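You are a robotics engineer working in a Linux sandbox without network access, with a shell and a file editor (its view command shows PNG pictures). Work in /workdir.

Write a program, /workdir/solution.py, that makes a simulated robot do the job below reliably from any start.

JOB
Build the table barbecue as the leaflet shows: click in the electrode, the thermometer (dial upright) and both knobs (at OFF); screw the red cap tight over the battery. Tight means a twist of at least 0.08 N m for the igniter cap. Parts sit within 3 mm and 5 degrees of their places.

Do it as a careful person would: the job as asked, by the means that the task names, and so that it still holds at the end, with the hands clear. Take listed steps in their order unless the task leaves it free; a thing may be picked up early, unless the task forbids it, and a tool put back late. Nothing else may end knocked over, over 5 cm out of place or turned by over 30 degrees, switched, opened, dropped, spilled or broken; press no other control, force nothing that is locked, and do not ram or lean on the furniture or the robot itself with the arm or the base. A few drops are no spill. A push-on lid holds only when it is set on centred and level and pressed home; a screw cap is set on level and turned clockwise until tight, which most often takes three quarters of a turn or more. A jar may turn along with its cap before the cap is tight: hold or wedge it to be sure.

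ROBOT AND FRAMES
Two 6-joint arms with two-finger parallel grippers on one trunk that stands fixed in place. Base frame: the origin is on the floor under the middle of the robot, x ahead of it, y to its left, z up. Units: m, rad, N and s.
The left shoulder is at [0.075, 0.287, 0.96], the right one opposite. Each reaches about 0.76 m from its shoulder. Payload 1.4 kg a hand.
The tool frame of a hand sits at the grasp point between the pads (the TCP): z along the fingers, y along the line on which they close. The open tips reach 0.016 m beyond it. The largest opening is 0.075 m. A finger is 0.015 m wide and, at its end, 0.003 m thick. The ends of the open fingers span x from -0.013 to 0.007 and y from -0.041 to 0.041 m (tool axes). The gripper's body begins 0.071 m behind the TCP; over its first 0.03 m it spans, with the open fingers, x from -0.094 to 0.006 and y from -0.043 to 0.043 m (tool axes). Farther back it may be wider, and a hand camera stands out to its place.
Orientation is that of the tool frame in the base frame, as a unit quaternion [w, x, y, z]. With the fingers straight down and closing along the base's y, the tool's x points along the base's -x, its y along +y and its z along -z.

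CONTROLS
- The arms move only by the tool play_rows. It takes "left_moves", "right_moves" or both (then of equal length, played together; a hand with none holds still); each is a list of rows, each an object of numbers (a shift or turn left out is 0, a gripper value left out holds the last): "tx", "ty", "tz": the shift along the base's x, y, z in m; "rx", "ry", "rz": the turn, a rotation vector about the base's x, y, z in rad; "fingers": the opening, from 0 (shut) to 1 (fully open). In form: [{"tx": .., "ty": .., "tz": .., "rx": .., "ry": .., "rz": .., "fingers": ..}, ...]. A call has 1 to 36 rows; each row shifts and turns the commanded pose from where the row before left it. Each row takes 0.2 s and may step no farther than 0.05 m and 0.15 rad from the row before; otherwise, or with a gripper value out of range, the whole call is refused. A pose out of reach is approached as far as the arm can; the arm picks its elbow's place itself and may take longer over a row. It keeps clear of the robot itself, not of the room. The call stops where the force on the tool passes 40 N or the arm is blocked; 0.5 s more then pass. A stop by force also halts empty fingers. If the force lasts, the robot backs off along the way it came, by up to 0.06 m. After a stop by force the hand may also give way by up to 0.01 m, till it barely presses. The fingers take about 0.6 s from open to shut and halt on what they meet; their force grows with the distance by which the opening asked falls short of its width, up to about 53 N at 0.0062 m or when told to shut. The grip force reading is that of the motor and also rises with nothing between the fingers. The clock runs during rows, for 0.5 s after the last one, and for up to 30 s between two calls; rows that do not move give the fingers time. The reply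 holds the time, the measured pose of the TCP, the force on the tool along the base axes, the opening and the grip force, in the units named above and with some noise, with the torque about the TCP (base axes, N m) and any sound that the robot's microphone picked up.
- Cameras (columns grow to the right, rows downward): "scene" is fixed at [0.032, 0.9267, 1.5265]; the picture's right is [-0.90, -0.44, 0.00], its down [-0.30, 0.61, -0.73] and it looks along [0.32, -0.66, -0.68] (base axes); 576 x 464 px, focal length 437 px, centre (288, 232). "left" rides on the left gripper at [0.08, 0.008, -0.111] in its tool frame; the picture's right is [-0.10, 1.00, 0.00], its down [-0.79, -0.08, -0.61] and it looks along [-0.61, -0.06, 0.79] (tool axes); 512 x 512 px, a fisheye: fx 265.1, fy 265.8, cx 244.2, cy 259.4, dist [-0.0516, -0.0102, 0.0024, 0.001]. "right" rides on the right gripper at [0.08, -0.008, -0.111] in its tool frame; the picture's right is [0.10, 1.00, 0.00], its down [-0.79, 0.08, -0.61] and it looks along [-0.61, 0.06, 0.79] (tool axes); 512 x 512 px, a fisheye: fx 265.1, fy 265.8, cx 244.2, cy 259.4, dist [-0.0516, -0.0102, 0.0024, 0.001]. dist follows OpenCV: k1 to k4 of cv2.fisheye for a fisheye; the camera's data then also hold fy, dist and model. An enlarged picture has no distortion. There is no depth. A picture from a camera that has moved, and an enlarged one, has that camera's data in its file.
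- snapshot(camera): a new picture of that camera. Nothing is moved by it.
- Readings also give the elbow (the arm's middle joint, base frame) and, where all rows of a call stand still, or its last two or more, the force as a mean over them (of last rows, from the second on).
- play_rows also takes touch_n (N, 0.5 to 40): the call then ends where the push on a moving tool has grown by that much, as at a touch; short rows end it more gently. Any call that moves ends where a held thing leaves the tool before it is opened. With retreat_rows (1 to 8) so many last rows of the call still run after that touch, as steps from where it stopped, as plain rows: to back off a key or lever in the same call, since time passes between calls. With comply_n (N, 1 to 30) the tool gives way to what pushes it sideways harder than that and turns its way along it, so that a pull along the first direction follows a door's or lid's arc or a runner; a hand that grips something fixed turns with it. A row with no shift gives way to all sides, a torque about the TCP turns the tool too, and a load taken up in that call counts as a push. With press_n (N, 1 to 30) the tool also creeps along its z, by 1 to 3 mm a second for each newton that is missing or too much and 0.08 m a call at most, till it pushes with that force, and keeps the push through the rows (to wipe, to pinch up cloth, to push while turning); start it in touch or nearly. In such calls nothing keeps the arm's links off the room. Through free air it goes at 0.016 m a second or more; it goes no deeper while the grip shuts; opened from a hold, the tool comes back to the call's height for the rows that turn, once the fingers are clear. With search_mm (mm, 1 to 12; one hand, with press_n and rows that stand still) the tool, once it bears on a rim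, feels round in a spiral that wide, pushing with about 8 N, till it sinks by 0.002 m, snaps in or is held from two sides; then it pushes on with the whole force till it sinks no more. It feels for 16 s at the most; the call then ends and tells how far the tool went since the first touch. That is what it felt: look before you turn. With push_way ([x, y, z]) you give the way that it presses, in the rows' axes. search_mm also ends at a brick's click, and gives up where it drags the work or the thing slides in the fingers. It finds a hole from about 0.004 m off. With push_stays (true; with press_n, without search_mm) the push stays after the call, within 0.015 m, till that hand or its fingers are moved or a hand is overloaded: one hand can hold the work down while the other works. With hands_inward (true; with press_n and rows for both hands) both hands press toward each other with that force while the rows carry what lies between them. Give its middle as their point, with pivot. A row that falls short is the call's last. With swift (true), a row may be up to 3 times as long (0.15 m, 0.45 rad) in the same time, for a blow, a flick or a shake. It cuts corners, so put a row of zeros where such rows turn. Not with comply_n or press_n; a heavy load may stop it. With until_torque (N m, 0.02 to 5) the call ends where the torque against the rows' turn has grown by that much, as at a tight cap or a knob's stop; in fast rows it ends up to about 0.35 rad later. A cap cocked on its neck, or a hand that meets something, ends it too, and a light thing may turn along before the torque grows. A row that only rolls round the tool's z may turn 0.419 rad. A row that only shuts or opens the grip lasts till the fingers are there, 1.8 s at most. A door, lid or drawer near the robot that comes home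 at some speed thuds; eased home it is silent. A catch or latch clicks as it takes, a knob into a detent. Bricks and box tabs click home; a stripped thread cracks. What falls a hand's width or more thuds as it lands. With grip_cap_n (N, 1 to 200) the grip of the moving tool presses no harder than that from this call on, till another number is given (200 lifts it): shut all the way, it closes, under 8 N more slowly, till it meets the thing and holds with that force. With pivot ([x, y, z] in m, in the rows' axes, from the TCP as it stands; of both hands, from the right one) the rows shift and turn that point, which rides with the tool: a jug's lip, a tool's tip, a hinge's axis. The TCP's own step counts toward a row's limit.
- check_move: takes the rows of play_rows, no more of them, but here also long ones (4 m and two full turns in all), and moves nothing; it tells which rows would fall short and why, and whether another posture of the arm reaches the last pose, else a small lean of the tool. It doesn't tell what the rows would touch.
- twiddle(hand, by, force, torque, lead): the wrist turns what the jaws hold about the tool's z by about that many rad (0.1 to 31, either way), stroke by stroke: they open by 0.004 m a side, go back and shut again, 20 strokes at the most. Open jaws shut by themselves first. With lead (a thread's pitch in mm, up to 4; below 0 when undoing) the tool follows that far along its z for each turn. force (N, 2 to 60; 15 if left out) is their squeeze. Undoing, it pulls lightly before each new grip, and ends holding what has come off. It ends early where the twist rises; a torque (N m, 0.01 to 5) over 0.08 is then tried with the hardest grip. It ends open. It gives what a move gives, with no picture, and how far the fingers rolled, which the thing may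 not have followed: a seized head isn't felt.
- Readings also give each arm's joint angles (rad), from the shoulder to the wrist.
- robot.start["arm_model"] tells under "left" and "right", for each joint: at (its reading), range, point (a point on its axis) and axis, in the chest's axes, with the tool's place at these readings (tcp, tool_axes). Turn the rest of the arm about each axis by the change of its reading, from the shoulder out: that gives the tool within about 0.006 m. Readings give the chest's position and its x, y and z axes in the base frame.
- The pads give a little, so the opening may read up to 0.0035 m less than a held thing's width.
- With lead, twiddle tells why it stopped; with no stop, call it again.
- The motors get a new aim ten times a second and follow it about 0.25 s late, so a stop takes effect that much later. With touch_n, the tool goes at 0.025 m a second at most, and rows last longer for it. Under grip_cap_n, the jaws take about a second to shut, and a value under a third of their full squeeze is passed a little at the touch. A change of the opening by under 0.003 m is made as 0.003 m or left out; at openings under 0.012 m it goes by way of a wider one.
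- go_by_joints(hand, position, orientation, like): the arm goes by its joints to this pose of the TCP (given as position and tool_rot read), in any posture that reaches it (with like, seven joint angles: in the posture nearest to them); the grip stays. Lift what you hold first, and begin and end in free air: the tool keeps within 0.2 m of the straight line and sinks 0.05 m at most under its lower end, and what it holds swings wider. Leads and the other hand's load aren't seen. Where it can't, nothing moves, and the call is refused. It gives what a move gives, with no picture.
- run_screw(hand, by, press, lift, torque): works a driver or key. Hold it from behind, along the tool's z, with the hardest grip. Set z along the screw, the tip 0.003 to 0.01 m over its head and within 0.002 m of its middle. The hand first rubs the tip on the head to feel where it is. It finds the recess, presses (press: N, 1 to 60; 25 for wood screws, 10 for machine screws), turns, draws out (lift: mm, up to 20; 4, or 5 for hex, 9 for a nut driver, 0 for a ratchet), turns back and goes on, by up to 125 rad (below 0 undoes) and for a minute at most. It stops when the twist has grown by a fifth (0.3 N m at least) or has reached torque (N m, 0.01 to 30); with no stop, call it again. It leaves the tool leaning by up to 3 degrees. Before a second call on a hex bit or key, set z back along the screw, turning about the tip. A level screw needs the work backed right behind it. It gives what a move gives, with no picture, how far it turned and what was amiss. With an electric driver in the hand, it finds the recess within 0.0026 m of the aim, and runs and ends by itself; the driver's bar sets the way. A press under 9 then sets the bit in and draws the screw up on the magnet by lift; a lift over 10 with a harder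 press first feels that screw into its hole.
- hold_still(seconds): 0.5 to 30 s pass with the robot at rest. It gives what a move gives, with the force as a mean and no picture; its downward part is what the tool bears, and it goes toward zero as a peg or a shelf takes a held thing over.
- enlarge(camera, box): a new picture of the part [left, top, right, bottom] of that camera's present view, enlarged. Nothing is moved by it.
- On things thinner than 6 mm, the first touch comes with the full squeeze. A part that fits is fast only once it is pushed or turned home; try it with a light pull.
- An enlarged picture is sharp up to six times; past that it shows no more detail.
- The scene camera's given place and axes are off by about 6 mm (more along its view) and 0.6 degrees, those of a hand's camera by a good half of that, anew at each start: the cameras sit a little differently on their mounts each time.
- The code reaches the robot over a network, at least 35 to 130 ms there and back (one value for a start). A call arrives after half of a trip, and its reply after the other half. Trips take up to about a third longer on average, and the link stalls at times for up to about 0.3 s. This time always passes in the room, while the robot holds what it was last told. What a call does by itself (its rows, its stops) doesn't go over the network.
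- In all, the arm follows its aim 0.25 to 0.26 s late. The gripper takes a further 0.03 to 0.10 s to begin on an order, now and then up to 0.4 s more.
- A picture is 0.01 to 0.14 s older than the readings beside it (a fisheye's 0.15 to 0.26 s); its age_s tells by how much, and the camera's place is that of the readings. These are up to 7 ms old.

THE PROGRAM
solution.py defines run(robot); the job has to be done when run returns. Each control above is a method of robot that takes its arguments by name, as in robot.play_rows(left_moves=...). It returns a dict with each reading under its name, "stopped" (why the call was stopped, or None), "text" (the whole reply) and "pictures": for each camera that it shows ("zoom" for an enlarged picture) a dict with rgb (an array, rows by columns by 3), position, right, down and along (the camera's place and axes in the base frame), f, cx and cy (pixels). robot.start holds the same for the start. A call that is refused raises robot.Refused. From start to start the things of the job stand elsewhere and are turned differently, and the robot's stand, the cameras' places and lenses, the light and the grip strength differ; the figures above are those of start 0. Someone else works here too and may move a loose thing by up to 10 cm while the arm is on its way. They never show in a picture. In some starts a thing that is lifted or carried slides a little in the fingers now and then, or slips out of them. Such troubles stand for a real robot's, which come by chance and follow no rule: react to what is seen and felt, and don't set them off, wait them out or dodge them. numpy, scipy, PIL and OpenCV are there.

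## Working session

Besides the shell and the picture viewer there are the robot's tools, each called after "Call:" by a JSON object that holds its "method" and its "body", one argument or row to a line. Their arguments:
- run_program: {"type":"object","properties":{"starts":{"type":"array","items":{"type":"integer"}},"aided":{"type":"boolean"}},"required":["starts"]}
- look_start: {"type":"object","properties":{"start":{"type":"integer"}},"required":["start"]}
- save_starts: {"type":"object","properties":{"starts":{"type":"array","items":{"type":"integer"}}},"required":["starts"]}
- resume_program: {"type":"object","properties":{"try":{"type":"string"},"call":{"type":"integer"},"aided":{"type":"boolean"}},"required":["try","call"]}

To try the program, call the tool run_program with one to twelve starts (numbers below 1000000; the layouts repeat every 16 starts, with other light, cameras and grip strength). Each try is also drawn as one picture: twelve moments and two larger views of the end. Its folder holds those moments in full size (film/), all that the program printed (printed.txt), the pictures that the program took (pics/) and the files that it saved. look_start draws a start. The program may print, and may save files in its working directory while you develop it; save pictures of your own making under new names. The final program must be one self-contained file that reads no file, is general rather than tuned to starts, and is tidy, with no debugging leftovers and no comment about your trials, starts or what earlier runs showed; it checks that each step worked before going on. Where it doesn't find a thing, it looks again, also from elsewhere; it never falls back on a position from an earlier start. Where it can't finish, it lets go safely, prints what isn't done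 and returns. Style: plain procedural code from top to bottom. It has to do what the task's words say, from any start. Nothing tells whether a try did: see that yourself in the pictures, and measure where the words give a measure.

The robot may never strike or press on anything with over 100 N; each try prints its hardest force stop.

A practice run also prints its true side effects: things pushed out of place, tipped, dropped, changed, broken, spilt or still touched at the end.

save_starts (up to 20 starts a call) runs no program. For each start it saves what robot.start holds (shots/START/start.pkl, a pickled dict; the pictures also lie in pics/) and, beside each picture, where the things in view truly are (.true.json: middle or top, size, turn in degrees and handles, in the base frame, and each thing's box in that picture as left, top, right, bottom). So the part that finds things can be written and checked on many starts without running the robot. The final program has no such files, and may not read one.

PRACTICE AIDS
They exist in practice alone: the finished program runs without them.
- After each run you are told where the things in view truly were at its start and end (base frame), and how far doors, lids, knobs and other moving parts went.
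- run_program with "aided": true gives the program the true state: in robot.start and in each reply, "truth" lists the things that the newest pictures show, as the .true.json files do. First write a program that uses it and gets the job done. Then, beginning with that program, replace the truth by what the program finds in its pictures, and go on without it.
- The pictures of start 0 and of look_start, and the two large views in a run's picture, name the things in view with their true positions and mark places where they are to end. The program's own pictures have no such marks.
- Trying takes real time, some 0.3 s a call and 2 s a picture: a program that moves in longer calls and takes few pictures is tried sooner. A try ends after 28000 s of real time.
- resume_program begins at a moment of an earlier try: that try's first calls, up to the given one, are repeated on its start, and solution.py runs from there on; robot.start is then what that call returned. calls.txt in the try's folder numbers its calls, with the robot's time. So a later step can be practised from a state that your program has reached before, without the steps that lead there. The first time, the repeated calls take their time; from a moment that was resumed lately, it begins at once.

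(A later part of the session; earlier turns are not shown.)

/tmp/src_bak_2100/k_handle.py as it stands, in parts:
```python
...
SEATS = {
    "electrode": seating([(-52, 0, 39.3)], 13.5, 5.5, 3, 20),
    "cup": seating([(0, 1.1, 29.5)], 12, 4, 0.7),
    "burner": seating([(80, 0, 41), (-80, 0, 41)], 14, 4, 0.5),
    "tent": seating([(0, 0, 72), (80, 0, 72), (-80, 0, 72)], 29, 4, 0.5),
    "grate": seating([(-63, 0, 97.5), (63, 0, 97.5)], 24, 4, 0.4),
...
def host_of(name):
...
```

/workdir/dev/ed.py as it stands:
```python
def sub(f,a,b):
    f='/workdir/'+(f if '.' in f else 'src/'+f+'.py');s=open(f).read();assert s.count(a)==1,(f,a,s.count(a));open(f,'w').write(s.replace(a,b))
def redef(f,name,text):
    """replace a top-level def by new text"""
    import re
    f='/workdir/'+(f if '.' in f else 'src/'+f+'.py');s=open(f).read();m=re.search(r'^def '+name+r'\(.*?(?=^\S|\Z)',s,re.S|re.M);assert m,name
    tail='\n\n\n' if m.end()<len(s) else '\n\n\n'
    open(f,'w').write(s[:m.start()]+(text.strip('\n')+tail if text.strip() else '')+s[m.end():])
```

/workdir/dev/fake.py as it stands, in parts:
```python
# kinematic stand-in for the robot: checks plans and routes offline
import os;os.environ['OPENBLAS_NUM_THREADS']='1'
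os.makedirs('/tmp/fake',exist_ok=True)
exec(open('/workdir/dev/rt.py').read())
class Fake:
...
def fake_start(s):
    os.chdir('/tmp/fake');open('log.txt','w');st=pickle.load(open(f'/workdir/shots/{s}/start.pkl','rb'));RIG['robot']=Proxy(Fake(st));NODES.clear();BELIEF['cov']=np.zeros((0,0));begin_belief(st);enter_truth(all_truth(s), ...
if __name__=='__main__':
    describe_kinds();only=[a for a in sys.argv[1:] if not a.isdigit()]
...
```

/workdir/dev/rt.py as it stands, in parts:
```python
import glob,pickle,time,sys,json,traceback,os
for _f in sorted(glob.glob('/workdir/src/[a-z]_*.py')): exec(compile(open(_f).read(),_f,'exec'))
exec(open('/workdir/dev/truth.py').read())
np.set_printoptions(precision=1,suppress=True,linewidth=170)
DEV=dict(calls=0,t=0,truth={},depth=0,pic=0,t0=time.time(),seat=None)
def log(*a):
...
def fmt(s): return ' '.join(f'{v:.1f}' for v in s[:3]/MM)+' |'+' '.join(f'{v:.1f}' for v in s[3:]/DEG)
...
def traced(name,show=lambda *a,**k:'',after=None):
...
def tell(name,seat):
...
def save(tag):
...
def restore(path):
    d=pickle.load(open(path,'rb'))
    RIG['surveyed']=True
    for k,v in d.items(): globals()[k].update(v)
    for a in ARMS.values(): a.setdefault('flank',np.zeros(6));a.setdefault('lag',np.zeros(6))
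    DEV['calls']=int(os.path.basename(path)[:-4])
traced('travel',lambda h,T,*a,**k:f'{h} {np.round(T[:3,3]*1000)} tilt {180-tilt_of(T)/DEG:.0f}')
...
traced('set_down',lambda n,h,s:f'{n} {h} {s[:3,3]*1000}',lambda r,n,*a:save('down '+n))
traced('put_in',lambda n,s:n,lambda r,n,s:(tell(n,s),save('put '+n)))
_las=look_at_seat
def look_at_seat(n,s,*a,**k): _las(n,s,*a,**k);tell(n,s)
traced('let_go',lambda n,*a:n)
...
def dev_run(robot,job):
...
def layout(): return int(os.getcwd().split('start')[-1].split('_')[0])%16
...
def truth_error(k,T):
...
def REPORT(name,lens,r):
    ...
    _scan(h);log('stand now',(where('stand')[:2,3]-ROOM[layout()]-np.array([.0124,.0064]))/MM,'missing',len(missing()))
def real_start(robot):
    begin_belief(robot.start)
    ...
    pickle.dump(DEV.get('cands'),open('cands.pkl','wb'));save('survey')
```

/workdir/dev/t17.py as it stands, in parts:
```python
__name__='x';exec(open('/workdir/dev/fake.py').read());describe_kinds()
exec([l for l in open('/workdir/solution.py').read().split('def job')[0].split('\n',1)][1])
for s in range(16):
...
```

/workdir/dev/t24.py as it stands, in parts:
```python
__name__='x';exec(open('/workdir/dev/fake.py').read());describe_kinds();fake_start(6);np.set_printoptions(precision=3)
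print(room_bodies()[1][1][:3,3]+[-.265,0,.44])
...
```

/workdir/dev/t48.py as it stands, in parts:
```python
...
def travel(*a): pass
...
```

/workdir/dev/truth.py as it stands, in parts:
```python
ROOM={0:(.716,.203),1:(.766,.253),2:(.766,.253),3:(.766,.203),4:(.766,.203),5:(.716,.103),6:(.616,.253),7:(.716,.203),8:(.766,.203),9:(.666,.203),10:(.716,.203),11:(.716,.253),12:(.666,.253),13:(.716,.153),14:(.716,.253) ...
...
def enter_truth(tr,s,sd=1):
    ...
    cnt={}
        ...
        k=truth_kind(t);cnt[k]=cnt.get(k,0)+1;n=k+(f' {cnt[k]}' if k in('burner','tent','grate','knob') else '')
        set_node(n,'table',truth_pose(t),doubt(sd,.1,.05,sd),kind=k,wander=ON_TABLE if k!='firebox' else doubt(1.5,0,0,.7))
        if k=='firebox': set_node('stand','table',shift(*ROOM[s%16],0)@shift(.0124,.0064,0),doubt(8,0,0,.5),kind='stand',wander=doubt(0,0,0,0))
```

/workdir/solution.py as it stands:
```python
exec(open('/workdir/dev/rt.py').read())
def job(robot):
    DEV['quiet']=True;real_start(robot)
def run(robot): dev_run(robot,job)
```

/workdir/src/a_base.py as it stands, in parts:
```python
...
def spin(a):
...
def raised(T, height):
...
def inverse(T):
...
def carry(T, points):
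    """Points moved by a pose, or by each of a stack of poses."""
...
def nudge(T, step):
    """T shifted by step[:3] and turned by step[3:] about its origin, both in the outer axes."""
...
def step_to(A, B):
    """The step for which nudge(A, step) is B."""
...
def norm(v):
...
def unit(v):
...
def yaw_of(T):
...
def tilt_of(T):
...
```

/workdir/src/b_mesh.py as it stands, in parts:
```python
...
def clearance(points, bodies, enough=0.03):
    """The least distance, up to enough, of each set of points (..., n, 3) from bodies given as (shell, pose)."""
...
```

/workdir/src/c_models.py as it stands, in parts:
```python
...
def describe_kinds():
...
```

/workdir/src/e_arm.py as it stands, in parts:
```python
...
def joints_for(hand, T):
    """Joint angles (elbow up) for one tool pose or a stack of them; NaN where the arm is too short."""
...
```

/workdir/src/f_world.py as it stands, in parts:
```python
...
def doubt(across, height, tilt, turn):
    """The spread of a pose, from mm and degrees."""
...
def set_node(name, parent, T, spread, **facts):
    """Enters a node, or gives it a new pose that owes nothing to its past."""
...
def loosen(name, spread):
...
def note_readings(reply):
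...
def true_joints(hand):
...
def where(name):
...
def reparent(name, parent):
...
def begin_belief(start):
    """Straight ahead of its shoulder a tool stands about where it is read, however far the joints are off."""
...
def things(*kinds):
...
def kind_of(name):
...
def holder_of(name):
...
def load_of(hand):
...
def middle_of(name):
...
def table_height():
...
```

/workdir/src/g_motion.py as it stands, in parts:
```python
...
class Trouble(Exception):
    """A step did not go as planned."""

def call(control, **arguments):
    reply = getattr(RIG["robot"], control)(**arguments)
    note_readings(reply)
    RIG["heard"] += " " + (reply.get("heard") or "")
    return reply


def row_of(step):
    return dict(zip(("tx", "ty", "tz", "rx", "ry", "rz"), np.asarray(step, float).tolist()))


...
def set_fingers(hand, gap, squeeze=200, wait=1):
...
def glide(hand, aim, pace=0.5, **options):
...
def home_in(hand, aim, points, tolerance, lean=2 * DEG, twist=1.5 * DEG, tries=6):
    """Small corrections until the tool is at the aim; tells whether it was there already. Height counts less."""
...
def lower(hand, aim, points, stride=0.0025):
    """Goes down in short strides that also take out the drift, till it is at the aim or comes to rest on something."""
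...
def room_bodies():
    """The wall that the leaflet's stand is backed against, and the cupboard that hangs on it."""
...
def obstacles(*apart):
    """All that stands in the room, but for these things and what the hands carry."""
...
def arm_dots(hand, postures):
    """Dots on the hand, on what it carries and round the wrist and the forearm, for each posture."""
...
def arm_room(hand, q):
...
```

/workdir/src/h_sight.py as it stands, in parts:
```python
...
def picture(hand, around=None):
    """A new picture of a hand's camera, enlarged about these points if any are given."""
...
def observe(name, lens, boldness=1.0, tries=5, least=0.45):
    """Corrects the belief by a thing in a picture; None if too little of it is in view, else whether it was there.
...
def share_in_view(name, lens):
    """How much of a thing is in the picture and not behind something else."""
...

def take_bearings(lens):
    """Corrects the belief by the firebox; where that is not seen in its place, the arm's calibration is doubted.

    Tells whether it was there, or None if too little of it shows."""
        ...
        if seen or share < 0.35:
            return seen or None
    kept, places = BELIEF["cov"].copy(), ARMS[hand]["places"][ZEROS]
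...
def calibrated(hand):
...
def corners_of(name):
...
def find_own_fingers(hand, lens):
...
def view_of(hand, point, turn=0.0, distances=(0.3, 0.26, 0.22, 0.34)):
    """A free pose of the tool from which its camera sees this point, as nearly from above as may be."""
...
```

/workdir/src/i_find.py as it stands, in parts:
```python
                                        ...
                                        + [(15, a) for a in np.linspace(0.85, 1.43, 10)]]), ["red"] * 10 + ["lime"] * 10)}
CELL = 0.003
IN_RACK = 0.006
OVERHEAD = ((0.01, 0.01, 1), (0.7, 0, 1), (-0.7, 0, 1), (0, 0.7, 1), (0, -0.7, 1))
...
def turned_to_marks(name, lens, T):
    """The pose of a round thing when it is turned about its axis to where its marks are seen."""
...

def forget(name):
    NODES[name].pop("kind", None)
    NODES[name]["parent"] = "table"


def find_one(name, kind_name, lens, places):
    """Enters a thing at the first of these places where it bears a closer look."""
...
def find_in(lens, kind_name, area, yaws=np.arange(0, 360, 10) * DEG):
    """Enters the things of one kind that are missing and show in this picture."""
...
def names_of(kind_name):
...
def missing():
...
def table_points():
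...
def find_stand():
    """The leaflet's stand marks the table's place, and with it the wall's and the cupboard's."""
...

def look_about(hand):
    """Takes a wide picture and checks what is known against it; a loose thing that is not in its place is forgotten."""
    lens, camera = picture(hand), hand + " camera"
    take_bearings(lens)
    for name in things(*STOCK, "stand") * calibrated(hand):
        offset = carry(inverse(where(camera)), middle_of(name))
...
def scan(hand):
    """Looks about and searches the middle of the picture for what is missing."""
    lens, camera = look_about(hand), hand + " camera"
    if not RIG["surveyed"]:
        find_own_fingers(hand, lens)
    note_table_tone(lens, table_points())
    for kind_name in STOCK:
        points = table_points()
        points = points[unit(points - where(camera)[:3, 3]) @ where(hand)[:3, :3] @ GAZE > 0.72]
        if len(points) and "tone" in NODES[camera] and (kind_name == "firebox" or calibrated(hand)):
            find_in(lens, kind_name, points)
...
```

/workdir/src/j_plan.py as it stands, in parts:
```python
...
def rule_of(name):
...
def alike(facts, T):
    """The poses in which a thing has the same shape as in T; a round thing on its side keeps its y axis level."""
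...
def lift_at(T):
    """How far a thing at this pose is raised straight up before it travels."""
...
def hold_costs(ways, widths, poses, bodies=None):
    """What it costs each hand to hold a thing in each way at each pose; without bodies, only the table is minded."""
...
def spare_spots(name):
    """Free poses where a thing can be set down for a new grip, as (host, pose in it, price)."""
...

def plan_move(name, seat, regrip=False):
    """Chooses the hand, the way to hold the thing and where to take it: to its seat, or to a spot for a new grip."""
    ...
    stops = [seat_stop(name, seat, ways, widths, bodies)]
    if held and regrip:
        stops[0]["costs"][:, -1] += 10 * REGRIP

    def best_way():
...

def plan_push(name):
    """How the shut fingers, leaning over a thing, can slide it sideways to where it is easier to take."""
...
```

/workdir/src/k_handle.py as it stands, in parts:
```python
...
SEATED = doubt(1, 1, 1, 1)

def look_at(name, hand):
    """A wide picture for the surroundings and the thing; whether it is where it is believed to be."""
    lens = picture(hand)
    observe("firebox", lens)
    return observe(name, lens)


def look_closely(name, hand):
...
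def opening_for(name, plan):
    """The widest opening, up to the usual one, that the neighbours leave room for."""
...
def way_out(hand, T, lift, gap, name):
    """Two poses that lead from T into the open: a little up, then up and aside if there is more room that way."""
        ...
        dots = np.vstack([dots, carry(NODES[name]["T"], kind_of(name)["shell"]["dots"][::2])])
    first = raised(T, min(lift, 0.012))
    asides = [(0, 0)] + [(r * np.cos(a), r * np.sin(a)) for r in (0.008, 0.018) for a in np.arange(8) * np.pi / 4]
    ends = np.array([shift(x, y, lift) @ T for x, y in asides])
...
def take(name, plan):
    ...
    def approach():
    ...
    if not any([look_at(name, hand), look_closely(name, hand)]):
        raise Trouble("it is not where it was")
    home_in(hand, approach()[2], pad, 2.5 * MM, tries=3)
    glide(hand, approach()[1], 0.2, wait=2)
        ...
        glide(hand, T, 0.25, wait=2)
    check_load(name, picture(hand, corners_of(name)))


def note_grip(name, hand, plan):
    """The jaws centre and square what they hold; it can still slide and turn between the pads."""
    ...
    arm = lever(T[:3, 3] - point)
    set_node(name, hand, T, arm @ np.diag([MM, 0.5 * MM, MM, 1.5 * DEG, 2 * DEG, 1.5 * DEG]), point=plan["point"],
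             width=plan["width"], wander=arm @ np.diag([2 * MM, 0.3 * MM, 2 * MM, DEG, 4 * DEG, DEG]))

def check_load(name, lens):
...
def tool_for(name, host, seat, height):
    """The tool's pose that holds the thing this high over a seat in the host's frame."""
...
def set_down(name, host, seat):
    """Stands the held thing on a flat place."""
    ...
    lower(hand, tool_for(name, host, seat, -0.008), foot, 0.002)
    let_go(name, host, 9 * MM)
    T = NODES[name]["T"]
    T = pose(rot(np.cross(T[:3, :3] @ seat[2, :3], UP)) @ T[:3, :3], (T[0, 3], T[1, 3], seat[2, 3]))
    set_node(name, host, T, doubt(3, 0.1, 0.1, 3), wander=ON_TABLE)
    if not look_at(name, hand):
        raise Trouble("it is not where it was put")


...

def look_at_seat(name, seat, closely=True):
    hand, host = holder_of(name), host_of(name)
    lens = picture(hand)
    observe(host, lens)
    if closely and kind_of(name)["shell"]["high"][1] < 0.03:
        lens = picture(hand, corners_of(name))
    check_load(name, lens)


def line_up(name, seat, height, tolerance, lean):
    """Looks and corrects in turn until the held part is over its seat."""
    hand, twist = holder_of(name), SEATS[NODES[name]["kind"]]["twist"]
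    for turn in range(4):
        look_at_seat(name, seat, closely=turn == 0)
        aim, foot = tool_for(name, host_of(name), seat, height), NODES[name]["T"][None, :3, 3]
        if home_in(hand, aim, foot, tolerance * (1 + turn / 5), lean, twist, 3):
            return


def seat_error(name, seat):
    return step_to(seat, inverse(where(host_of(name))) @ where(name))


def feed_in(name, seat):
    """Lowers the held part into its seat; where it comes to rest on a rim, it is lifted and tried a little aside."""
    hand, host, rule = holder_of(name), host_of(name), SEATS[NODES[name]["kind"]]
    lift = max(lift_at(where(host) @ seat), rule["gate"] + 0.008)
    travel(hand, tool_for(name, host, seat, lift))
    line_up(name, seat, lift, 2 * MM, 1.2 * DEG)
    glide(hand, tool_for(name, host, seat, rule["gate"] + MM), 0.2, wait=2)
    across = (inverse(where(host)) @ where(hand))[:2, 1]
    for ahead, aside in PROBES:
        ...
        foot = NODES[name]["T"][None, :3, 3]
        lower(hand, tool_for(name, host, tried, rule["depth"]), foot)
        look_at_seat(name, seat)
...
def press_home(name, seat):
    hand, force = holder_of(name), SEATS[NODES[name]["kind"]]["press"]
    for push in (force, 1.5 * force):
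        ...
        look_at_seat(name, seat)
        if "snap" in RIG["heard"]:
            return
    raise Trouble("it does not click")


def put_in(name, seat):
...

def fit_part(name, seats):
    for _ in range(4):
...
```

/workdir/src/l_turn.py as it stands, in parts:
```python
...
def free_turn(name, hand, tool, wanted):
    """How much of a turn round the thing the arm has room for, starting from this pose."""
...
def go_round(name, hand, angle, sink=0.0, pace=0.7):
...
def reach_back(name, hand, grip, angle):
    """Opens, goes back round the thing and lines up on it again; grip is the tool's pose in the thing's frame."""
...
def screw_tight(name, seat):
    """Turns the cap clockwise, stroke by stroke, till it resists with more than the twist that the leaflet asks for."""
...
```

```bash
cd /workdir && cat > /tmp/e2.py <<'EOF'
exec(open('/workdir/dev/ed.py').read())
redef('k_handle','look_at','''
def look_at(name, hand):
    """A wide picture for the surroundings and the thing; whether it is where it is believed to be."""
    lens = picture(hand)
    take_bearings(lens)
    return observe(name, lens)
''')
sub('k_handle','''    first = raised(T, min(lift, 0.012))
''','''    first = raised(T, min(lift, 0.02 if holder_of(name) else 0.012))
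''')
sub('k_handle','''        raise Trouble("it is not where it was")
    home_in(hand, approach()[2]''','''        forget(name)
        raise Trouble("it is not where it was")
    home_in(hand, approach()[2]''')
sub('k_handle','''    set_node(name, hand, T, arm @ np.diag([MM, 0.5 * MM, MM, 1.5 * DEG, 2 * DEG, 1.5 * DEG]), point=plan["point"],
''','''    set_node(name, hand, T, arm @ np.diag([MM, 0.5 * MM, MM, 1.5 * DEG, 2 * DEG, 1.5 * DEG]), point=plan["point"], seat=None,
''')
sub('k_handle','''    check_load(name, picture(hand, corners_of(name)))


def note_grip''','''    lens = picture(hand, corners_of(name))
    check_load(name, lens)
    if NODES[name]["kind"] in MARKS:
        find_marks(name, lens)


def find_marks(name, lens):
    """Turns what is believed of a round thing about its axis, if its marks show elsewhere on its face."""
    T = where(name)
    if T[:3, 2] @ unit(where(lens["hand"] + " camera")[:3, 3] - T[:3, 3]) > 0.25:
        turn = inverse(T) @ turned_to_marks(name, lens, T)
        if abs(yaw_of(turn)) > 5 * DEG:
            NODES[name]["T"] = NODES[name]["T"] @ turn
            NODES[name]["point"] = carry(inverse(turn), NODES[name]["point"])
        loosen(name, np.r_[0, 0, 0, NODES[name]["T"][:3, 2] * 3 * DEG][:, None])
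        observe(name, lens)


def note_grip''')
redef('k_handle','let_go','''
def let_go(name, hand, host, slack):
    if holder_of(name):
        reparent(name, host)
    set_fingers(hand, NODES[name]["width"] + slack)
    loosen(name, SEATED)
    NODES[name]["wander"] = 2 * SEATED
    for T in way_out(hand, where(hand), lift_at(where(name)), ARMS[hand]["gap"], name):
        glide(hand, T, 0.15, wait=2)
''')
sub('k_handle','''    observe("firebox", lens)
    check_load(name, lens)
    foot''','''    take_bearings(lens)
    check_load(name, lens)
    foot''')
sub('k_handle','let_go(name, host, 9 * MM)','let_go(name, hand, host, 9 * MM)')
sub('k_handle','''    set_node(name, host, T, doubt(3, 0.1, 0.1, 3), wander=ON_TABLE)
    if not look_at(name, hand):
        raise Trouble("it is not where it was put")
''','''    set_node(name, host, T, doubt(3, 0.1, 0.1, 3), wander=WANDERS.get(name, ON_TABLE))
    if not look_at(name, hand) and not look_closely(name, hand):
        forget(name)
        raise Trouble("it is not where it was put")


def push_aside(name, push):
    hand, tip = push["hand"], np.array([(0, 0, 0.014)])
    travel(hand, raised(where(name) @ push["tools"][0], 0.04), gap=0.0)
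    if not any([look_at(name, hand), look_closely(name, hand)]):
        forget(name)
        raise Trouble("it is not where it was")
    start, end = where(name) @ push["tools"]
    home_in(hand, raised(start, 0.04), tip, 2 * MM, tries=3)
    glide(hand, raised(start, 0.012), 0.2, wait=2)
    lower(hand, start, tip, 0.004)
    glide(hand, end, 0.08, wait=2)
    set_node(name, "table", NODES[name]["T"] @ push["move"], doubt(4, 0.1, 0.1, 5))
    glide(hand, raised(start, 0.04) / 2 + raised(start, 0.04) / 2, 0.2, wait=2)
    look_at(name, hand)
''')
sub('k_handle','glide(hand, raised(start, 0.04) / 2 + raised(start, 0.04) / 2, 0.2, wait=2)','glide(hand, raised(nudge(end, 0.2 * step_to(end, start)), 0.04), 0.2, wait=2)')
redef('k_handle','look_at_seat','''
def look_at_seat(name, seat, closely=True):
    """Looks at the held part and at what it goes into; tells whether that was in its place."""
    hand, host = holder_of(name), host_of(name)
    lens = picture(hand)
    seen = [take_bearings(lens)] + [observe(host, lens, least=0.38)] * (host == "hood")
    if closely and kind_of(name)["shell"]["high"][1] < 0.03:
        lens = picture(hand, corners_of(name))
    check_load(name, lens)
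    return seen[-1]
''')
sub('k_handle','''    seen = [take_bearings(lens)] + [observe(host, lens, least=0.38)] * (host == "hood")
''','''    seen = take_bearings(lens) if host == "firebox" else observe(host, lens, least=0.38)
''')
sub('k_handle','return seen[-1]','return seen')
sub('k_handle','''hand, twist = holder_of(name), SEATS[NODES[name]["kind"]]["twist"]''','''hand, twist = holder_of(name), rule_of(name)["twist"]''')
sub('k_handle','''host_of(name), SEATS[NODES[name]["kind"]]
''','''host_of(name), rule_of(name)
''')
sub('k_handle','''    travel(hand, tool_for(name, host, seat, lift))
    line_up''','''    travel(hand, tool_for(name, host, seat, lift))
    if look_at_seat(name, seat, False) is False and not find_again(host, hand):
        raise Trouble(f"the {host} is not where it was")
    line_up''')
sub('k_handle','''tool_for(name, host, tried, rule["depth"])''','''tool_for(name, host, tried, 0 if rule["drop"] or name == "cap" else -4 * MM)''')
sub('k_handle','''holder_of(name), SEATS[NODES[name]["kind"]]["press"]''','''holder_of(name), rule_of(name)["press"]''')
sub('k_handle','''        if "snap" in RIG["heard"]:
            return
    raise Trouble("it does not click")
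''','''        if "snap" in RIG["heard"]:
            return
    if seat_error(name, seat)[2] > 1.5 * MM:
        raise Trouble("it does not click")
''')
redef('k_handle','put_in','')
redef('k_handle','fit_part','')
sub('k_handle',''' and not find_again(host, hand):''',''':''')
s=open('/workdir/src/l_turn.py').read().rstrip('\n')
open('/workdir/src/l_turn.py','w').write(s+'''


def set_upright(name, seat):
    """Turns the thermometer in its grommet, in as many grips as it takes, till its dial is upright."""
    hand, point, width = holder_of(name), NODES[name]["point"], NODES[name]["width"]
    for _ in range(14):
        find_marks(name, picture(hand, corners_of(name)))
        wanted = -yaw_of(inverse(where("hood") @ seat) @ where(name))
        if abs(wanted) < 1.5 * DEG:
            return
        room = free_turn(name, hand, where(hand), wanted)
        if abs(room) > min(0.9 * abs(wanted), 0.1):
            go_round(name, hand, room)
            continue
        grip = inverse(NODES[name]["T"])
        reparent(name, "hood")
        reach_back(name, hand, grip, -1.2 * wanted - 0.1 * np.sign(wanted))
        set_fingers(hand, 0, kind_of(name)["squeeze"])
        if abs(ARMS[hand]["gap"] - width) > 5 * MM:
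            raise Trouble("the fingers missed it")
        note_grip(name, hand, dict(tool=inverse(where(name)) @ where(hand), point=point, width=width))
    raise Trouble("its dial does not come upright")


''')
open('/workdir/src/m_job.py','w').write('''# ---------------------------------------------------------------- the job


def seat_miss(name, seat):
    """How far a part is from its seat, as a share of the 3 mm and 5 degrees that are allowed."""
    facts, T = kind_of(name), inverse(where(host_of(name))) @ where(name)
    middle = (facts["shell"]["low"] + facts["shell"]["high"]) / 2 * UP
    turned_by = min(norm(step_to(S, T)[3:]) for S in alike(facts, seat))
    return max(norm(carry(T, middle) - carry(seat, middle)) / (3 * MM),
               (tilt_of(T) if facts["turns"] == ROUND else turned_by) / (5 * DEG))


def put_in(name, seat, release):
    """Takes the held part to the pose in which it is let go at its seat, makes it fast and checks where it ends."""
    hand, host = holder_of(name), host_of(name)
    feed_in(name, release)
    if name == "thermometer":
        set_upright(name, seat)
        release = seat
    if rule_of(name)["press"]:
        press_home(name, release)
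    if name == "cap":
        screw_tight(name, release)
    let_go(name, hand, host, 7 * MM)
    rest = min(alike(kind_of(name), seat), key=lambda T: norm(step_to(T, release)[3:]))
    NODES[name]["T"] = NODES[name]["T"] @ inverse(release) @ rest
    seen = [look_at(name, hand), look_closely(name, hand)]
    if rule_of(name)["press"] or name == "cap":
        return
    if not any(seen) and False in seen and not observe(name, picture(hand), boldness=3, tries=12):
        forget(name)
        raise Trouble("it is not where it was put")
    if seat_miss(name, seat) > 1:
        raise Trouble("it does not sit right")


def fit_part(name, seat, regrip):
    """Brings one part to its seat, by way of a push or a new grip where that is needed."""
    for _ in range(6):
        plan = plan_move(name, seat, regrip)
        if not holder_of(name):
            push = plan_push(name) if plan["cramped"] > 3.5 and NODES[name]["parent"] == "table" else dict(cost=NEVER)
            if push["cost"] < plan["cramped"] - 1.5:
                push_aside(name, push)
                continue
            if plan["cost"] >= NEVER:
                raise Trouble("there is no way to hold it")
            RIG["grip"] = plan
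            take(name, plan)
            regrip = False
            plan = plan_move(name, seat)
        if plan["cost"] >= NEVER:
            plan = dict(plan_move(name, seat, True), seated=False)
        if plan["seated"]:
            return put_in(name, seat, plan["pose"])
        set_down(name, plan["host"], plan["pose"])
    raise Trouble("no grip brings it to its seat")
''')
EOF
python /tmp/e2.py; cat src/k_handle.py | sed -n 125,230p
```

```text
    home_in(hand, tool_for(name, host, seat, 0.03), foot, 3 * MM, tries=2)
    glide(hand, tool_for(name, host, seat, 0.007), 0.2, wait=2)
    lower(hand, tool_for(name, host, seat, -0.008), foot, 0.002)
    let_go(name, hand, host, 9 * MM)
    T = NODES[name]["T"]
    T = pose(rot(np.cross(T[:3, :3] @ seat[2, :3], UP)) @ T[:3, :3], (T[0, 3], T[1, 3], seat[2, 3]))
    set_node(name, host, T, doubt(3, 0.1, 0.1, 3), wander=WANDERS.get(name, ON_TABLE))
    if not look_at(name, hand) and not look_closely(name, hand):
        forget(name)
        raise Trouble("it is not where it was put")


def push_aside(name, push):
    hand, tip = push["hand"], np.array([(0, 0, 0.014)])
    travel(hand, raised(where(name) @ push["tools"][0], 0.04), gap=0.0)
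    if not any([look_at(name, hand), look_closely(name, hand)]):
        forget(name)
        raise Trouble("it is not where it was")
    start, end = where(name) @ push["tools"]
    home_in(hand, raised(start, 0.04), tip, 2 * MM, tries=3)
    glide(hand, raised(start, 0.012), 0.2, wait=2)
    lower(hand, start, tip, 0.004)
    glide(hand, end, 0.08, wait=2)
    set_node(name, "table", NODES[name]["T"] @ push["move"], doubt(4, 0.1, 0.1, 5))
    glide(hand, raised(nudge(end, 0.2 * step_to(end, start)), 0.04), 0.2, wait=2)
    look_at(name, hand)


PROBES = MM * np.array([(0, 0), (0, 0), (1.3, 0), (-1.3, 0), (0, 1.3), (0, -1.3), (2.5, 0), (-2.5, 0)])


def look_at_seat(name, seat, closely=True):
    """Looks at the held part and at what it goes into; tells whether that was in its place."""
    hand, host = holder_of(name), host_of(name)
    lens = picture(hand)
    seen = take_bearings(lens) if host == "firebox" else observe(host, lens, least=0.38)
    if closely and kind_of(name)["shell"]["high"][1] < 0.03:
        lens = picture(hand, corners_of(name))
    check_load(name, lens)
    return seen


def line_up(name, seat, height, tolerance, lean):
    """Looks and corrects in turn until the held part is over its seat."""
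    hand, twist = holder_of(name), rule_of(name)["twist"]
    for turn in range(4):
        look_at_seat(name, seat, closely=turn == 0)
        aim, foot = tool_for(name, host_of(name), seat, height), NODES[name]["T"][None, :3, 3]
        if home_in(hand, aim, foot, tolerance * (1 + turn / 5), lean, twist, 3):
            return


def seat_error(name, seat):
    return step_to(seat, inverse(where(host_of(name))) @ where(name))


def feed_in(name, seat):
    """Lowers the held part into its seat; where it comes to rest on a rim, it is lifted and tried a little aside."""
    hand, host, rule = holder_of(name), host_of(name), rule_of(name)
    lift = max(lift_at(where(host) @ seat), rule["gate"] + 0.008)
    travel(hand, tool_for(name, host, seat, lift))
    if look_at_seat(name, seat, False) is False:
        raise Trouble(f"the {host} is not where it was")
    line_up(name, seat, lift, 2 * MM, 1.2 * DEG)
    glide(hand, tool_for(name, host, seat, rule["gate"] + MM), 0.2, wait=2)
    across = (inverse(where(host)) @ where(hand))[:2, 1]
    for ahead, aside in PROBES:
        tried = shift(*aside * across + ahead * across[::-1] * (1, -1), 0) @ seat
        line_up(name, tried, rule["gate"], 0.65 * MM, 2.5 * DEG)
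        foot = NODES[name]["T"][None, :3, 3]
        lower(hand, tool_for(name, host, tried, 0 if rule["drop"] or name == "cap" else -4 * MM), foot)
        look_at_seat(name, seat)
        height = seat_error(name, seat)[2]
        if height < rule["home"]:
            return
        if height < rule["gate"] - 7 * MM:
            glide(hand, raised(where(hand), rule["gate"] + 5 * MM - height), 0.1)
            glide(hand, tool_for(name, host, seat, rule["gate"] + MM), 0.1)
        else:
            shove(hand, foot, max(rule["gate"] - height, 3 * MM) * UP)
    raise Trouble("it does not go in")


def press_home(name, seat):
    hand, force = holder_of(name), rule_of(name)["press"]
    for push in (force, 1.5 * force):
        RIG["heard"] = ""
        play(hand, [{}] * 15, press_n=push, push_way=[0, 0, -1])
        play(hand, [{}] * 6, press_n=1, push_way=[0, 0, -1])
        look_at_seat(name, seat)
        if "snap" in RIG["heard"]:
            return
    if seat_error(name, seat)[2] > 1.5 * MM:
        raise Trouble("it does not click")
```

```bash
cd /workdir && cat > /tmp/e3.py <<'EOF'
exec(open('/workdir/dev/ed.py').read())
# motion
redef('g_motion','call','''
def call(control, **arguments):
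    try:
        reply = getattr(RIG["robot"], control)(**arguments)
    except RIG["robot"].Refused as refusal:
        raise Trouble(f"the robot refused a move: {refusal}")
    note_readings(reply)
    RIG["heard"] += " " + (reply.get("heard") or "")
    return reply
''')
# find
sub('i_find','CELL = 0.003\n','LOST = {}\nCELL = 0.003\n')
sub('i_find','''def find_one(''','''def lose(name):
    """Gives up what was known of a thing, but for the place about which to look for it."""
    LOST[name] = middle_of(name) * (1, 1, 0) + (table_height() + 0.02) * UP
    forget(name)


def find_one(''')
sub('i_find','''def look_about(hand):
    """Takes a wide picture and checks what is known against it; a loose thing that is not in its place is forgotten."""
    lens, camera = picture(hand), hand + " camera"
    take_bearings(lens)
''','''def table_in_view(hand):
    points = table_points()
    return points[unit(points - where(hand + " camera")[:3, 3]) @ where(hand)[:3, :3] @ GAZE > 0.72]


def find_firebox_anew(lens):
    """What is known of the firebox is given up only if it is clearly seen elsewhere."""
    node, cov = dict(NODES["firebox"]), BELIEF["cov"].copy()
    forget("firebox")
    find_in(lens, "firebox", table_in_view(lens["hand"]))
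    if not things("firebox"):
        NODES["firebox"], BELIEF["cov"] = node, cov


def look_about(hand):
    """Takes a wide picture and checks what is known against it; a loose thing that is not in its place is lost."""
    lens, camera = picture(hand), hand + " camera"
    if take_bearings(lens) is False and calibrated(hand):
        find_firebox_anew(lens)
''')
sub('i_find','''and not look_closely(name, hand):
                forget(name)''','''and not look_closely(name, hand):
                lose(name)''')
sub('i_find','''        points = table_points()
        points = points[unit(points - where(camera)[:3, 3]) @ where(hand)[:3, :3] @ GAZE > 0.72]
        if len(points)''','''        points = table_in_view(hand)
        if len(points)''')
redef('i_find','survey','''
def scan_from(hand, point, turn):
    try:
        travel(hand, view_of(hand, point, turn))
    except Trouble:
        return
    scan(hand)


def survey(rounds, wanted):
    """Looks over the table from a set of places, turned anew in each round, till the things wanted are found."""
    for extra in rounds:
        for hand, x, y, turn in VIEWS:
            if extra and not set(missing()) & set(wanted):
                return
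            scan_from(hand, carry(where("stand"), np.array([x - extra / 20, y, 0.03])), turn + extra)


def search(wanted):
    """Looks for what has gone from its place: about that place first, then, if it is wanted now, all over the table."""
    RIG["surveyed"] = False
    for name, point in list(LOST.items()):
        hand = HANDS[int(point[1] < -0.03)]
        for turn, nearer in ((0, 0), (0.6, 0.05), (-0.6, -0.05)):
            if name in missing():
                scan_from(hand, point - (nearer, 0, 0), turn)
    LOST.clear()
    survey((0.2, -0.3, 0.7), wanted)
    RIG["surveyed"] = True
''')
sub('i_find','''    if not RIG["surveyed"]:
        find_own_fingers(hand, lens)''','''    if not load_of(hand):
        find_own_fingers(hand, lens)''')
# plan
sub('j_plan','def plan_move(name, seat, regrip=False):','def plan_move(name, seat):')
sub('j_plan','''    if held and regrip:
        stops[0]["costs"][:, -1] += 10 * REGRIP
''','')
sub('j_plan','def plan_push(name):','''def plan_rest(name):
    """The host and the pose in it of the handiest free spot for a held thing."""
    node, bodies, side = NODES[name], obstacles(name), HANDS.index(holder_of(name))
    turns = np.array([spin(a) for a in np.linspace(0, 2 * np.pi, kind_of(name)["turns"], False)])
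    best = (NEVER, None, None)
    for host, T, price in sorted(spare_spots(name), key=lambda spot: spot[2]):
        if price < best[0]:
            costs = hold_costs(inverse(node["T"])[None], np.array([node["width"]]), where(host) @ T @ turns, bodies)[side, 0]
            best = min(best, (costs.min() + price, host, T @ turns[costs.argmin()]), key=lambda option: option[0])
    if best[0] >= NEVER:
        raise Trouble("there is no place to set it down")
    return best[1:]


def plan_push(name):''')
# handle
redef('k_handle','take','''
def confirm(name, hand):
    if not any([look_at(name, hand), look_closely(name, hand)]):
        lose(name)
        raise Trouble("it is not where it was")


def grasp(name, plan):
    hand, gap = plan["hand"], opening_for(name, plan)
    pad = carry(inverse(plan["tool"]), plan["point"])[None]

    def approach():
        T = where(name) @ plan["tool"]
        return (T,) + way_out(hand, T, lift_at(where(name)), gap, name)

    travel(hand, approach()[2], gap=gap)
    confirm(name, hand)
    home_in(hand, approach()[2], pad, 2.5 * MM, tries=3)
    glide(hand, approach()[1], 0.2, wait=2)
    look_closely(name, hand)
    T, low, high = approach()
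    home_in(hand, low, pad, 1.2 * MM, 3 * DEG, 2 * DEG, 3)
    lower(hand, T, pad, 0.004)
    shut_on(name, hand, plan)


def shut_on(name, hand, plan):
    set_fingers(hand, 0, kind_of(name)["squeeze"])
    if abs(ARMS[hand]["gap"] - plan["width"]) > 5 * MM:
        loosen(name, NODES[name]["wander"])
        raise Trouble("the fingers missed it")
    note_grip(name, hand, plan)


def take(name, plan):
    hand = plan["hand"]
    grasp(name, plan)
    for T in way_out(hand, where(hand), lift_at(where(name)), ARMS[hand]["gap"], name):
        glide(hand, T, 0.25, wait=2)
    check_load(name, picture(hand, corners_of(name)))
''')
redef('k_handle','find_marks','''
def find_marks(name):
    """Turns what is believed of a round thing in the hand about its axis, to where its marks are seen."""
    node, lens = NODES[name], picture(holder_of(name), corners_of(name))
    check_load(name, lens)
    turn = inverse(where(name)) @ turned_to_marks(name, lens, where(name))
    if abs(yaw_of(turn)) > 5 * DEG:
        node.update(T=node["T"] @ turn, point=carry(inverse(turn), node["point"]))
    loosen(name, np.r_[0, 0, 0, node["T"][:3, 2] * 3 * DEG][:, None])
    observe(name, lens)
''')
sub('k_handle','''    if not look_at(name, hand) and not look_closely(name, hand):
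        forget(name)
        raise Trouble("it is not where it was put")
''','''    confirm(name, hand)
''')
sub('k_handle','''    if not any([look_at(name, hand), look_closely(name, hand)]):
        forget(name)
        raise Trouble("it is not where it was")
    start, end''','''    confirm(name, hand)
    start, end''')
sub('k_handle','''    if look_at_seat(name, seat, False) is False:
        raise Trouble(f"the {host} is not where it was")''','''    if look_at_seat(name, seat, False) is False and host == "firebox":
        raise Trouble("the firebox is not where it was")''')
sub('k_handle','''        look_at_seat(name, seat)
        if "snap" in RIG["heard"]:
            return
    if seat''','''        if "snap" in RIG["heard"]:
            return
        look_at_seat(name, seat)
    if seat''')
sub('k_handle','''PROBES = MM * np.array([(0, 0), (0, 0), (1.3, 0), (-1.3, 0), (0, 1.3), (0, -1.3), (2.5, 0), (-2.5, 0)])
''','''# ---------------------------------------------------------------- putting in

PROBES = MM * np.array([(0, 0), (0, 0), (1.3, 0), (-1.3, 0), (0, 1.3), (0, -1.3), (2.5, 0), (-2.5, 0)])
''')
redef('l_turn','set_upright','''
def set_upright(name, seat):
    """Turns the thermometer in its grommet, in as many grips as it takes, till its dial is upright."""
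    hand, node = holder_of(name), NODES[name]
    for _ in range(14):
        find_marks(name)
        wanted = -yaw_of(inverse(where("hood") @ seat) @ where(name))
        if abs(wanted) < 1.5 * DEG:
            return
        room = free_turn(name, hand, where(hand), wanted)
        if abs(room) > min(0.9 * abs(wanted), 0.1):
            go_round(name, hand, room)
        else:
            grip = inverse(node["T"])
            reparent(name, "hood")
            reach_back(name, hand, grip, -wanted - 0.1 * np.sign(wanted))
            shut_on(name, hand, dict(node, tool=inverse(where(name)) @ where(hand)))
    raise Trouble("its dial does not come upright")
''')
open('/workdir/src/m_job.py','w').write('''# ---------------------------------------------------------------- the job

ATTEMPTS = 7


def seat_miss(name, seat):
    """How far a part is from its seat, as a share of the 3 mm and 5 degrees that are allowed."""
    facts, T = kind_of(name), inverse(where(host_of(name))) @ where(name)
    middle = (facts["shell"]["low"] + facts["shell"]["high"]) / 2 * UP
    turned_by = min(norm(step_to(S, T)[3:]) for S in alike(facts, seat))
    return max(norm(carry(T, middle) - carry(seat, middle)) / (3 * MM),
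               (tilt_of(T) if facts["turns"] == ROUND else turned_by) / (5 * DEG))


def check_seated(name, hand):
    """Looks at a part that was let go at its seat, and at its fellows; one that does not sit right has to be done again."""
    if False in [look_at(name, hand) or None, look_closely(name, hand)] and not observe(name, picture(hand), 3, 12):
        lose(name)
        raise Trouble("it is not where it was put")
    lens = picture(hand)
    for fellow in things(NODES[name]["kind"]):
        if NODES[fellow]["seat"] is not None and share_in_view(fellow, lens) > 0.4 and observe(fellow, lens):
            if seat_miss(fellow, NODES[fellow]["seat"]) > 1:
                NODES[fellow]["seat"] = None
    if NODES[name]["seat"] is None:
        raise Trouble("it does not sit right")


def put_in(name, seat, release):
    """Takes the held part to the pose in which it is let go at its seat, and makes it fast."""
    hand, host, node = holder_of(name), host_of(name), NODES[name]
    feed_in(name, release)
    if name == "thermometer":
        set_upright(name, seat)
        release = seat
    if rule_of(name)["press"]:
        press_home(name, release)
    if name == "cap":
        screw_tight(name, release)
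    node["seat"] = seat
    let_go(name, hand, host, 7 * MM)
    rest = min(alike(kind_of(name), seat), key=lambda T: norm(step_to(T, release)[3:]))
    if rule_of(name)["press"] or name == "cap":
        set_node(name, host, rest, SEATED)
        look_at(name, hand)
    else:
        node["T"] = node["T"] @ inverse(release) @ rest
        check_seated(name, hand)


def fit_part(name, seat):
    """Brings one part to its seat, by way of a push or a new grip where that is needed."""
    for _ in range(6):
        plan = plan_move(name, seat)
        if not holder_of(name):
            push = plan_push(name) if plan["cramped"] > 3.5 and NODES[name]["parent"] == "table" else dict(cost=NEVER)
            if push["cost"] < plan["cramped"] - 1.5:
                push_aside(name, push)
                continue
            if plan["cost"] >= NEVER:
                raise Trouble("there is no way to hold it")
            RIG["grip"] = plan
            if name == "cap" and NODES[name]["parent"] == "firebox":
                grasp(name, plan)
                screw_tight(name, seat)
                NODES[name]["seat"] = seat
                return let_go(name, plan["hand"], "firebox", 7 * MM)
            take(name, plan)
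            if plan["seated"] and NODES[name]["kind"] in MARKS:
                find_marks(name)
                plan = plan_move(name, seat)
        if plan["cost"] >= NEVER:
            set_down(name, *plan_rest(name))
        elif plan["seated"]:
            return put_in(name, seat, plan["pose"])
        else:
            set_down(name, plan["host"], plan["pose"])
    raise Trouble("no grip brings it to its seat")


def choose_part(kind_name, seat):
    """The part for a seat: one that is under way already, or else the handiest."""
    def loose():
        return [name for name in things(kind_name) if NODES[name]["seat"] is None]

    if LOST or not loose() or not things("firebox"):
        search(["firebox"] + names_of(kind_name) * (not loose()))
    if not loose() or not things("firebox"):
        raise Trouble("it is not to be found")
    names = [name for name in loose() if NODES[name]["parent"] != "table"] or loose()
    return names[0] if len(names) == 1 else min(names, key=lambda name: plan_move(name, seat)["cost"])


def back_off(hand):
    """Opens a hand that holds nothing, and lifts it clear of what is near."""
    arm, name = ARMS[hand], load_of(hand)
    if name and arm["gap"] < NODES[name]["width"] - 6 * MM:
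        lose(name)
    if not load_of(hand):
        set_fingers(hand, arm["gap"] + 0.008)
    for _ in range(5):
        above = raised(where(hand), 0.02)
        dots = arm_dots(hand, [true_joints(hand)])
        if dots[0, :, 2].min() > table_height() + 0.14 or not arm_room(hand, joints_for(hand, above)) > 0.02:
            return
        if clearance(dots + 0.02 * UP, room_bodies())[0] < 0.01 or glide(hand, above, 0.2, wait=0):
            return


def recover(kind_name, attempt):
    """After a mishap the grip that was tried is shunned, and the robot backs off and takes its bearings anew."""
    plan = RIG.pop("grip", None)
    if plan:
        facts = KINDS[kind_name]
        near = np.array([norm(step_to(T, facts["tools"][plan["way"]]) * (9, 9, 9, 1, 1, 1)) < 0.15 for T in facts["tools"]])
        facts["shunned"][HANDS.index(plan["hand"]), near] += 1.0
    hand = max(HANDS, key=lambda hand: norm(where(hand)[:3, 3] - PARKED[hand][:3, 3]))
    back_off(hand)
    if not LOST and things("firebox"):
        scan_from(hand, middle_of("firebox"), 0.3 * attempt * (-1) ** attempt)
    if load_of(hand) and attempt % 2:
        set_down(load_of(hand), *plan_rest(load_of(hand)))


def open_seats():
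    """The seats that are still empty, in the leaflet's order; of those for one kind, the far ones come first."""
    ahead = where("firebox")[0, :3] if "firebox" in NODES else np.zeros(3)
    return [(kind_name, seat) for kind_name, rule in SEATS.items()
            for seat in sorted(rule["seats"], key=lambda seat: -round(ahead[0]) * seat[0, 3])
            if not any(NODES[name]["seat"] is seat for name in things(kind_name))]


def assemble():
    """Fills seat after seat; a mishap is followed by a new attempt, till one kind of part has had too many."""
    mishaps = dict.fromkeys(SEATS, 0)
    for _ in range(60):
        if not open_seats():
            return
        kind_name, seat = open_seats()[0]
        try:
            fit_part(choose_part(kind_name, seat), seat)
            RIG.pop("grip", None)
        except Trouble as trouble:
            print(f"{kind_name}: {trouble}")
            try:
                recover(kind_name, mishaps[kind_name])
            except Trouble as further:
                print(f"{kind_name}: {further}")
            mishaps[kind_name] += 1
            if mishaps[kind_name] >= ATTEMPTS + len(SEATS[kind_name]["seats"]):
                return


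def clear_hands():
    for hand in sorted(HANDS, key=lambda hand: -norm(where(hand)[:3, 3] - PARKED[hand][:3, 3])):
        for step in (back_off, lambda hand: load_of(hand) and set_down(load_of(hand), *plan_rest(load_of(hand))),
                     lambda hand: travel(hand, PARKED[hand], False)):
            try:
                step(hand)
            except Trouble as trouble:
                print(f"{hand} hand: {trouble}")


def run(robot):
    RIG["robot"] = robot
    describe_kinds()
    begin_belief(robot.start)
    for hand in HANDS:
        find_own_fingers(hand, dict(ARMS[hand]["lens"], hand=hand))
    try:
        find_stand()
        survey((0, 0.5, -0.5), set(missing()) - {"rack"})
        RIG["surveyed"] = True
        assemble()
    except Trouble as trouble:
        print(trouble)
    clear_hands()
    undone = [kind_name for kind_name, _ in open_seats()]
    print("Not done: " + ", ".join(undone) if undone else "The barbecue is built.")
''')
EOF
python /tmp/e3.py
cat > build.py <<'EOF'
import glob,re,sys
s='\n\n\n'.join(open(f).read().strip('\n') for f in sorted(glob.glob('/workdir/src/[a-z]_*.py')))+'\n'
s=re.sub(r'^ *REPORT\(.*\n','',s,flags=re.M)
open(sys.argv[1] if len(sys.argv)>1 else '/workdir/solution.py','w').write(s)
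print(len(s.splitlines()),'lines; longest',max(map(len,s.splitlines())))
EOF
python build.py /tmp/sol.py; python -m pyflakes /tmp/sol.py 2>&1 | head
```

```text
2419 lines; longest 142
python3.13: No module named pyflakes
```

```bash
cd /workdir && cat > /tmp/e4.py <<'EOF'
exec(open('/workdir/dev/ed.py').read())
sub('m_job','''    if False in [look_at(name, hand) or None, look_closely(name, hand)] and not observe(name, picture(hand), 3, 12):
        lose(name)
        raise Trouble("it is not where it was put")
    lens = picture(hand)
''','''    seen, lens = [look_at(name, hand), look_closely(name, hand)], picture(hand)
    if not any(seen) and observe(name, lens, boldness=2, tries=12, least=0.3) is False:
        lose(name)
        raise Trouble("it is not where it was put")
''')
sub('m_job','NODES[name]["seat"] is seat for','np.array_equal(NODES[name]["seat"], seat) for')
sub('dev/rt.py',"traced('put_in',lambda n,s:n,lambda r,n,s:(tell(n,s),save('put '+n)))","""traced('put_in',lambda n,s,r:n+f' roll {tilt_of(r)/DEG:.0f}',lambda r,n,s,_:(tell(n,s),save('put '+n)))
for _n in('push_aside','set_upright','screw_tight','press_home','find_marks','check_seated','lose','search','back_off','recover','find_firebox_anew','reach_back'): traced(_n,lambda a,*b,**k:a if isinstance(a,(str,list)) else '')
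_print=print
def print(*a,**k):
    if 'file' in k: return _print(*a,**k)
    _print(*a,**k);log('PRINT',*a)
_assemble=assemble
def assemble():
    log('FOUND',*['%s %.0f/%.0f;'%((n,)+truth_error(NODES[n]['kind'],where(n))) for n in things() if n!='stand' and NODES[n]['parent']=='table'],'stand',(where('stand')[:2,3]-ROOM[layout()]-np.array([.0124,.0064]))/MM,'MISSING',missing())
    for h in HANDS: log(h,ARMS[h]['errors'][:9]/DEG,fmt(step_to(ARMS[h]['mount'],NODES[h+' camera']['T'])))
    pickle.dump(DEV.get('cands'),open('cands.pkl','wb'));save('survey');_assemble()
whole=run""")
sub('dev/rt.py',"def look_at_seat(n,s,*a,**k): _las(n,s,*a,**k);tell(n,s)","def look_at_seat(n,s,*a,**k): r=_las(n,s,*a,**k);tell(n,s);return r")
s=open('/workdir/dev/rt.py').read();open('/workdir/dev/rt.py','w').write(s[:s.index('def real_start')])
sub('dev/rt.py',"    RIG['surveyed']=True\n    for k,v in d.items(): globals()[k].update(v)\n","    RIG['surveyed']=True\n    for k,v in d.items(): globals()[k].update(v)\n    for n in things(): NODES[n].setdefault('seat',None)\n")
sub('dev/truth.py',"kind=k,wander=ON_TABLE if k!='firebox' else doubt(1.5,0,0,.7))","kind=k,wander=WANDERS.get(k,ON_TABLE),seat=None)")
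s=open('/workdir/dev/fake.py').read()
s=s[:s.index("if __name__")]+'''def look_about(h): return {}
def scan(h): pass
def take_bearings(l): return True
def share_in_view(*a): return 1
def find_marks(n): pass
def screw_tight(n,s): pass
_grasp=grasp
def grasp(n,p): DEV['width']=p['width'];_grasp(n,p)
def look_at(*a): return True
def seat_miss(*a): return 0
_lower=lower
def lower(h,aim,*a,**k):
    n=load_of(h)
    if n and DEV.get('floor') is not None: aim=raised(aim,max(0,DEV['floor']-(aim@NODES[n]['T'])[2,3]))
    _lower(h,aim,*a,**k)
_sd=set_down
def set_down(n,h,s): DEV['floor']=(where(h)@s)[2,3];_sd(n,h,s)
_pi=put_in
def put_in(n,s,r): DEV['floor']=(where(host_of(n))@r)[2,3];_pi(n,s,r)
_fp=fit_part
def fit_part(n,s):
    DEV['w']+=' '+n[:3]+':';t=time.time();_fp(n,s)
    if time.time()-t>20: DEV['w']+=f'({time.time()-t:.0f}s)'
if __name__=='__main__':
    describe_kinds();only=[a for a in sys.argv[1:] if not a.isdigit()]
    for s in [int(a) for a in sys.argv[1:] if a.isdigit()]:
        fake_start(s);DEV['w']='';t=time.time()
        for k in KINDS.values():
            if 'shunned' in k: k['shunned']*=0
        for k in SEATS:
            for n,seat in zip(things(k),SEATS[k]['seats']):
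                if only and k not in only and list(SEATS).index(k)<max(map(list(SEATS).index,only)): set_node(n,host_of(n),seat,SEATED,seat=seat)
                elif only and k not in only: NODES[n]['seat']=seat
        _assemble();clear_hands()
        print(s,DEV['w'],[k for k,_ in open_seats()],f"robot {DEV['t']:.0f}s real {time.time()-t:.0f}",flush=True)
'''
open('/workdir/dev/fake.py','w').write(s)
EOF
python /tmp/e4.py; (timeout 560 python dev/fake.py 3 2 > /tmp/p1.txt 2>&1 &) ; sed -i "s#/tmp/fake'#/tmp/fake'+sys.argv[1]#g; s#^import os;#import os,sys;#" dev/fake.py; timeout 560 python dev/fake.py 4 0 > /tmp/p2.txt 2>&1; sleep 8; cat /tmp/p1.txt /tmp/p2.txt
```

```text
3  ele:ll cup:l bur:rl bur:rl ten:rl ten:rl ten:ll gra:l gra:l kno:l kno:r bat:l cap:rl hoo:ll the:l [] robot 655s real 24
2  ele:lrl cup:l bur:rl bur:rl ten:l ten:ll ten:rl gra:l gra:l kno:l kno:r bat:l cap:l hoo:l the:rl [] robot 617s real 21
4  ele:rrl cup:l bur:rl bur:rl ten:l ten:l ten:rl gra:l gra:l kno:l kno:l bat:l cap:rl hoo:ll the:l [] robot 614s real 24
0  ele:rl cup:ll bur:rl bur:rl ten:l ten:rl ten:l gra:l gra:l kno:l kno:r bat:r cap:rl hoo:ll the:r [] robot 590s real 25
```

```bash
cd /workdir && (timeout 560 python dev/fake.py 1 5 6 7 8 9 > /tmp/p1.txt 2>&1 &) ; timeout 560 python dev/fake.py 10 11 12 13 14 15 > /tmp/p2.txt 2>&1; sleep 8; cat /tmp/p1.txt /tmp/p2.txt
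cat > dev/h_full.py <<'EOF'
exec(open('/workdir/dev/rt.py').read())
def run(robot):
    DEV['quiet']=True;dev_run(robot,whole)
EOF
cp dev/h_full.py solution.py
```

```text
1  ele:lrl cup:ll bur:rl bur:rl ten:l ten:rl ten:ll gra:l gra:l kno:l kno:l bat:l cap:rl hoo:ll the:rl [] robot 660s real 25
5  ele:rl cup:l bur:r bur:rl ten:rl ten:r ten:rl gra:l gra:l kno:l kno:r bat:r cap:l hoo:l the:r [] robot 539s real 18
6  ele:l cup:l bur:rl bur:rl ten:l ten:l ten:l gra:l gra:l kno:l kno:l bat:l cap:rl hoo:l the:rl [] robot 501s real 23
7  ele:ll cup:l bur:rl bur:rl ten:l ten:l ten:rl gra:l gra:l kno:l kno:l bat:r cap:rl hoo:l the:l [] robot 524s real 19
8  ele:l cup:l bur:rl bur:rl ten:l ten:rl ten:rl gra:l gra:l kno:l kno:l bat:l cap:rl hoo:l the:l [] robot 560s real 16
9  ele:rrl cup:l bur:rl bur:rl ten:l ten:rl ten:l gra:l gra:l kno:l kno:r bat:l cap:rl hoo:l the:l [] robot 578s real 25
10  ele:ll cup:l bur:rl bur:rl ten:l ten:rl ten:l gra:l gra:l kno:l kno:l bat:l cap:rl hoo:l the:l [] robot 550s real 20
11  ele:rl cup:l bur:rl bur:rl ten:l ten:rl ten:l gra:l gra:l kno:l kno:r bat:r cap:l hoo:l the:l [] robot 546s real 21
12  ele:ll cup:l bur:rl bur:rl ten:l ten:rl ten:rl gra:l gra:l kno:l kno:l bat:r cap:ll hoo:l the:l [] robot 573s real 23
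13  ele:rll cup:l bur:rl bur:rl ten:l ten:rl ten:rl gra:l gra:l kno:l kno:l bat:r cap:rl hoo:ll the:r [] robot 656s real 24
14  ele:lll cup:l bur:rl bur:rl ten:l ten:l ten:l gra:l gra:l kno:l kno:l bat:l cap:l hoo:l the:l [] robot 521s real 21
15  ele:ll cup:l bur:rl bur:rl ten:l ten:rl ten:rl gra:l gra:l kno:l kno:l bat:l cap:rl hoo:l the:l [] robot 565s real 23
```

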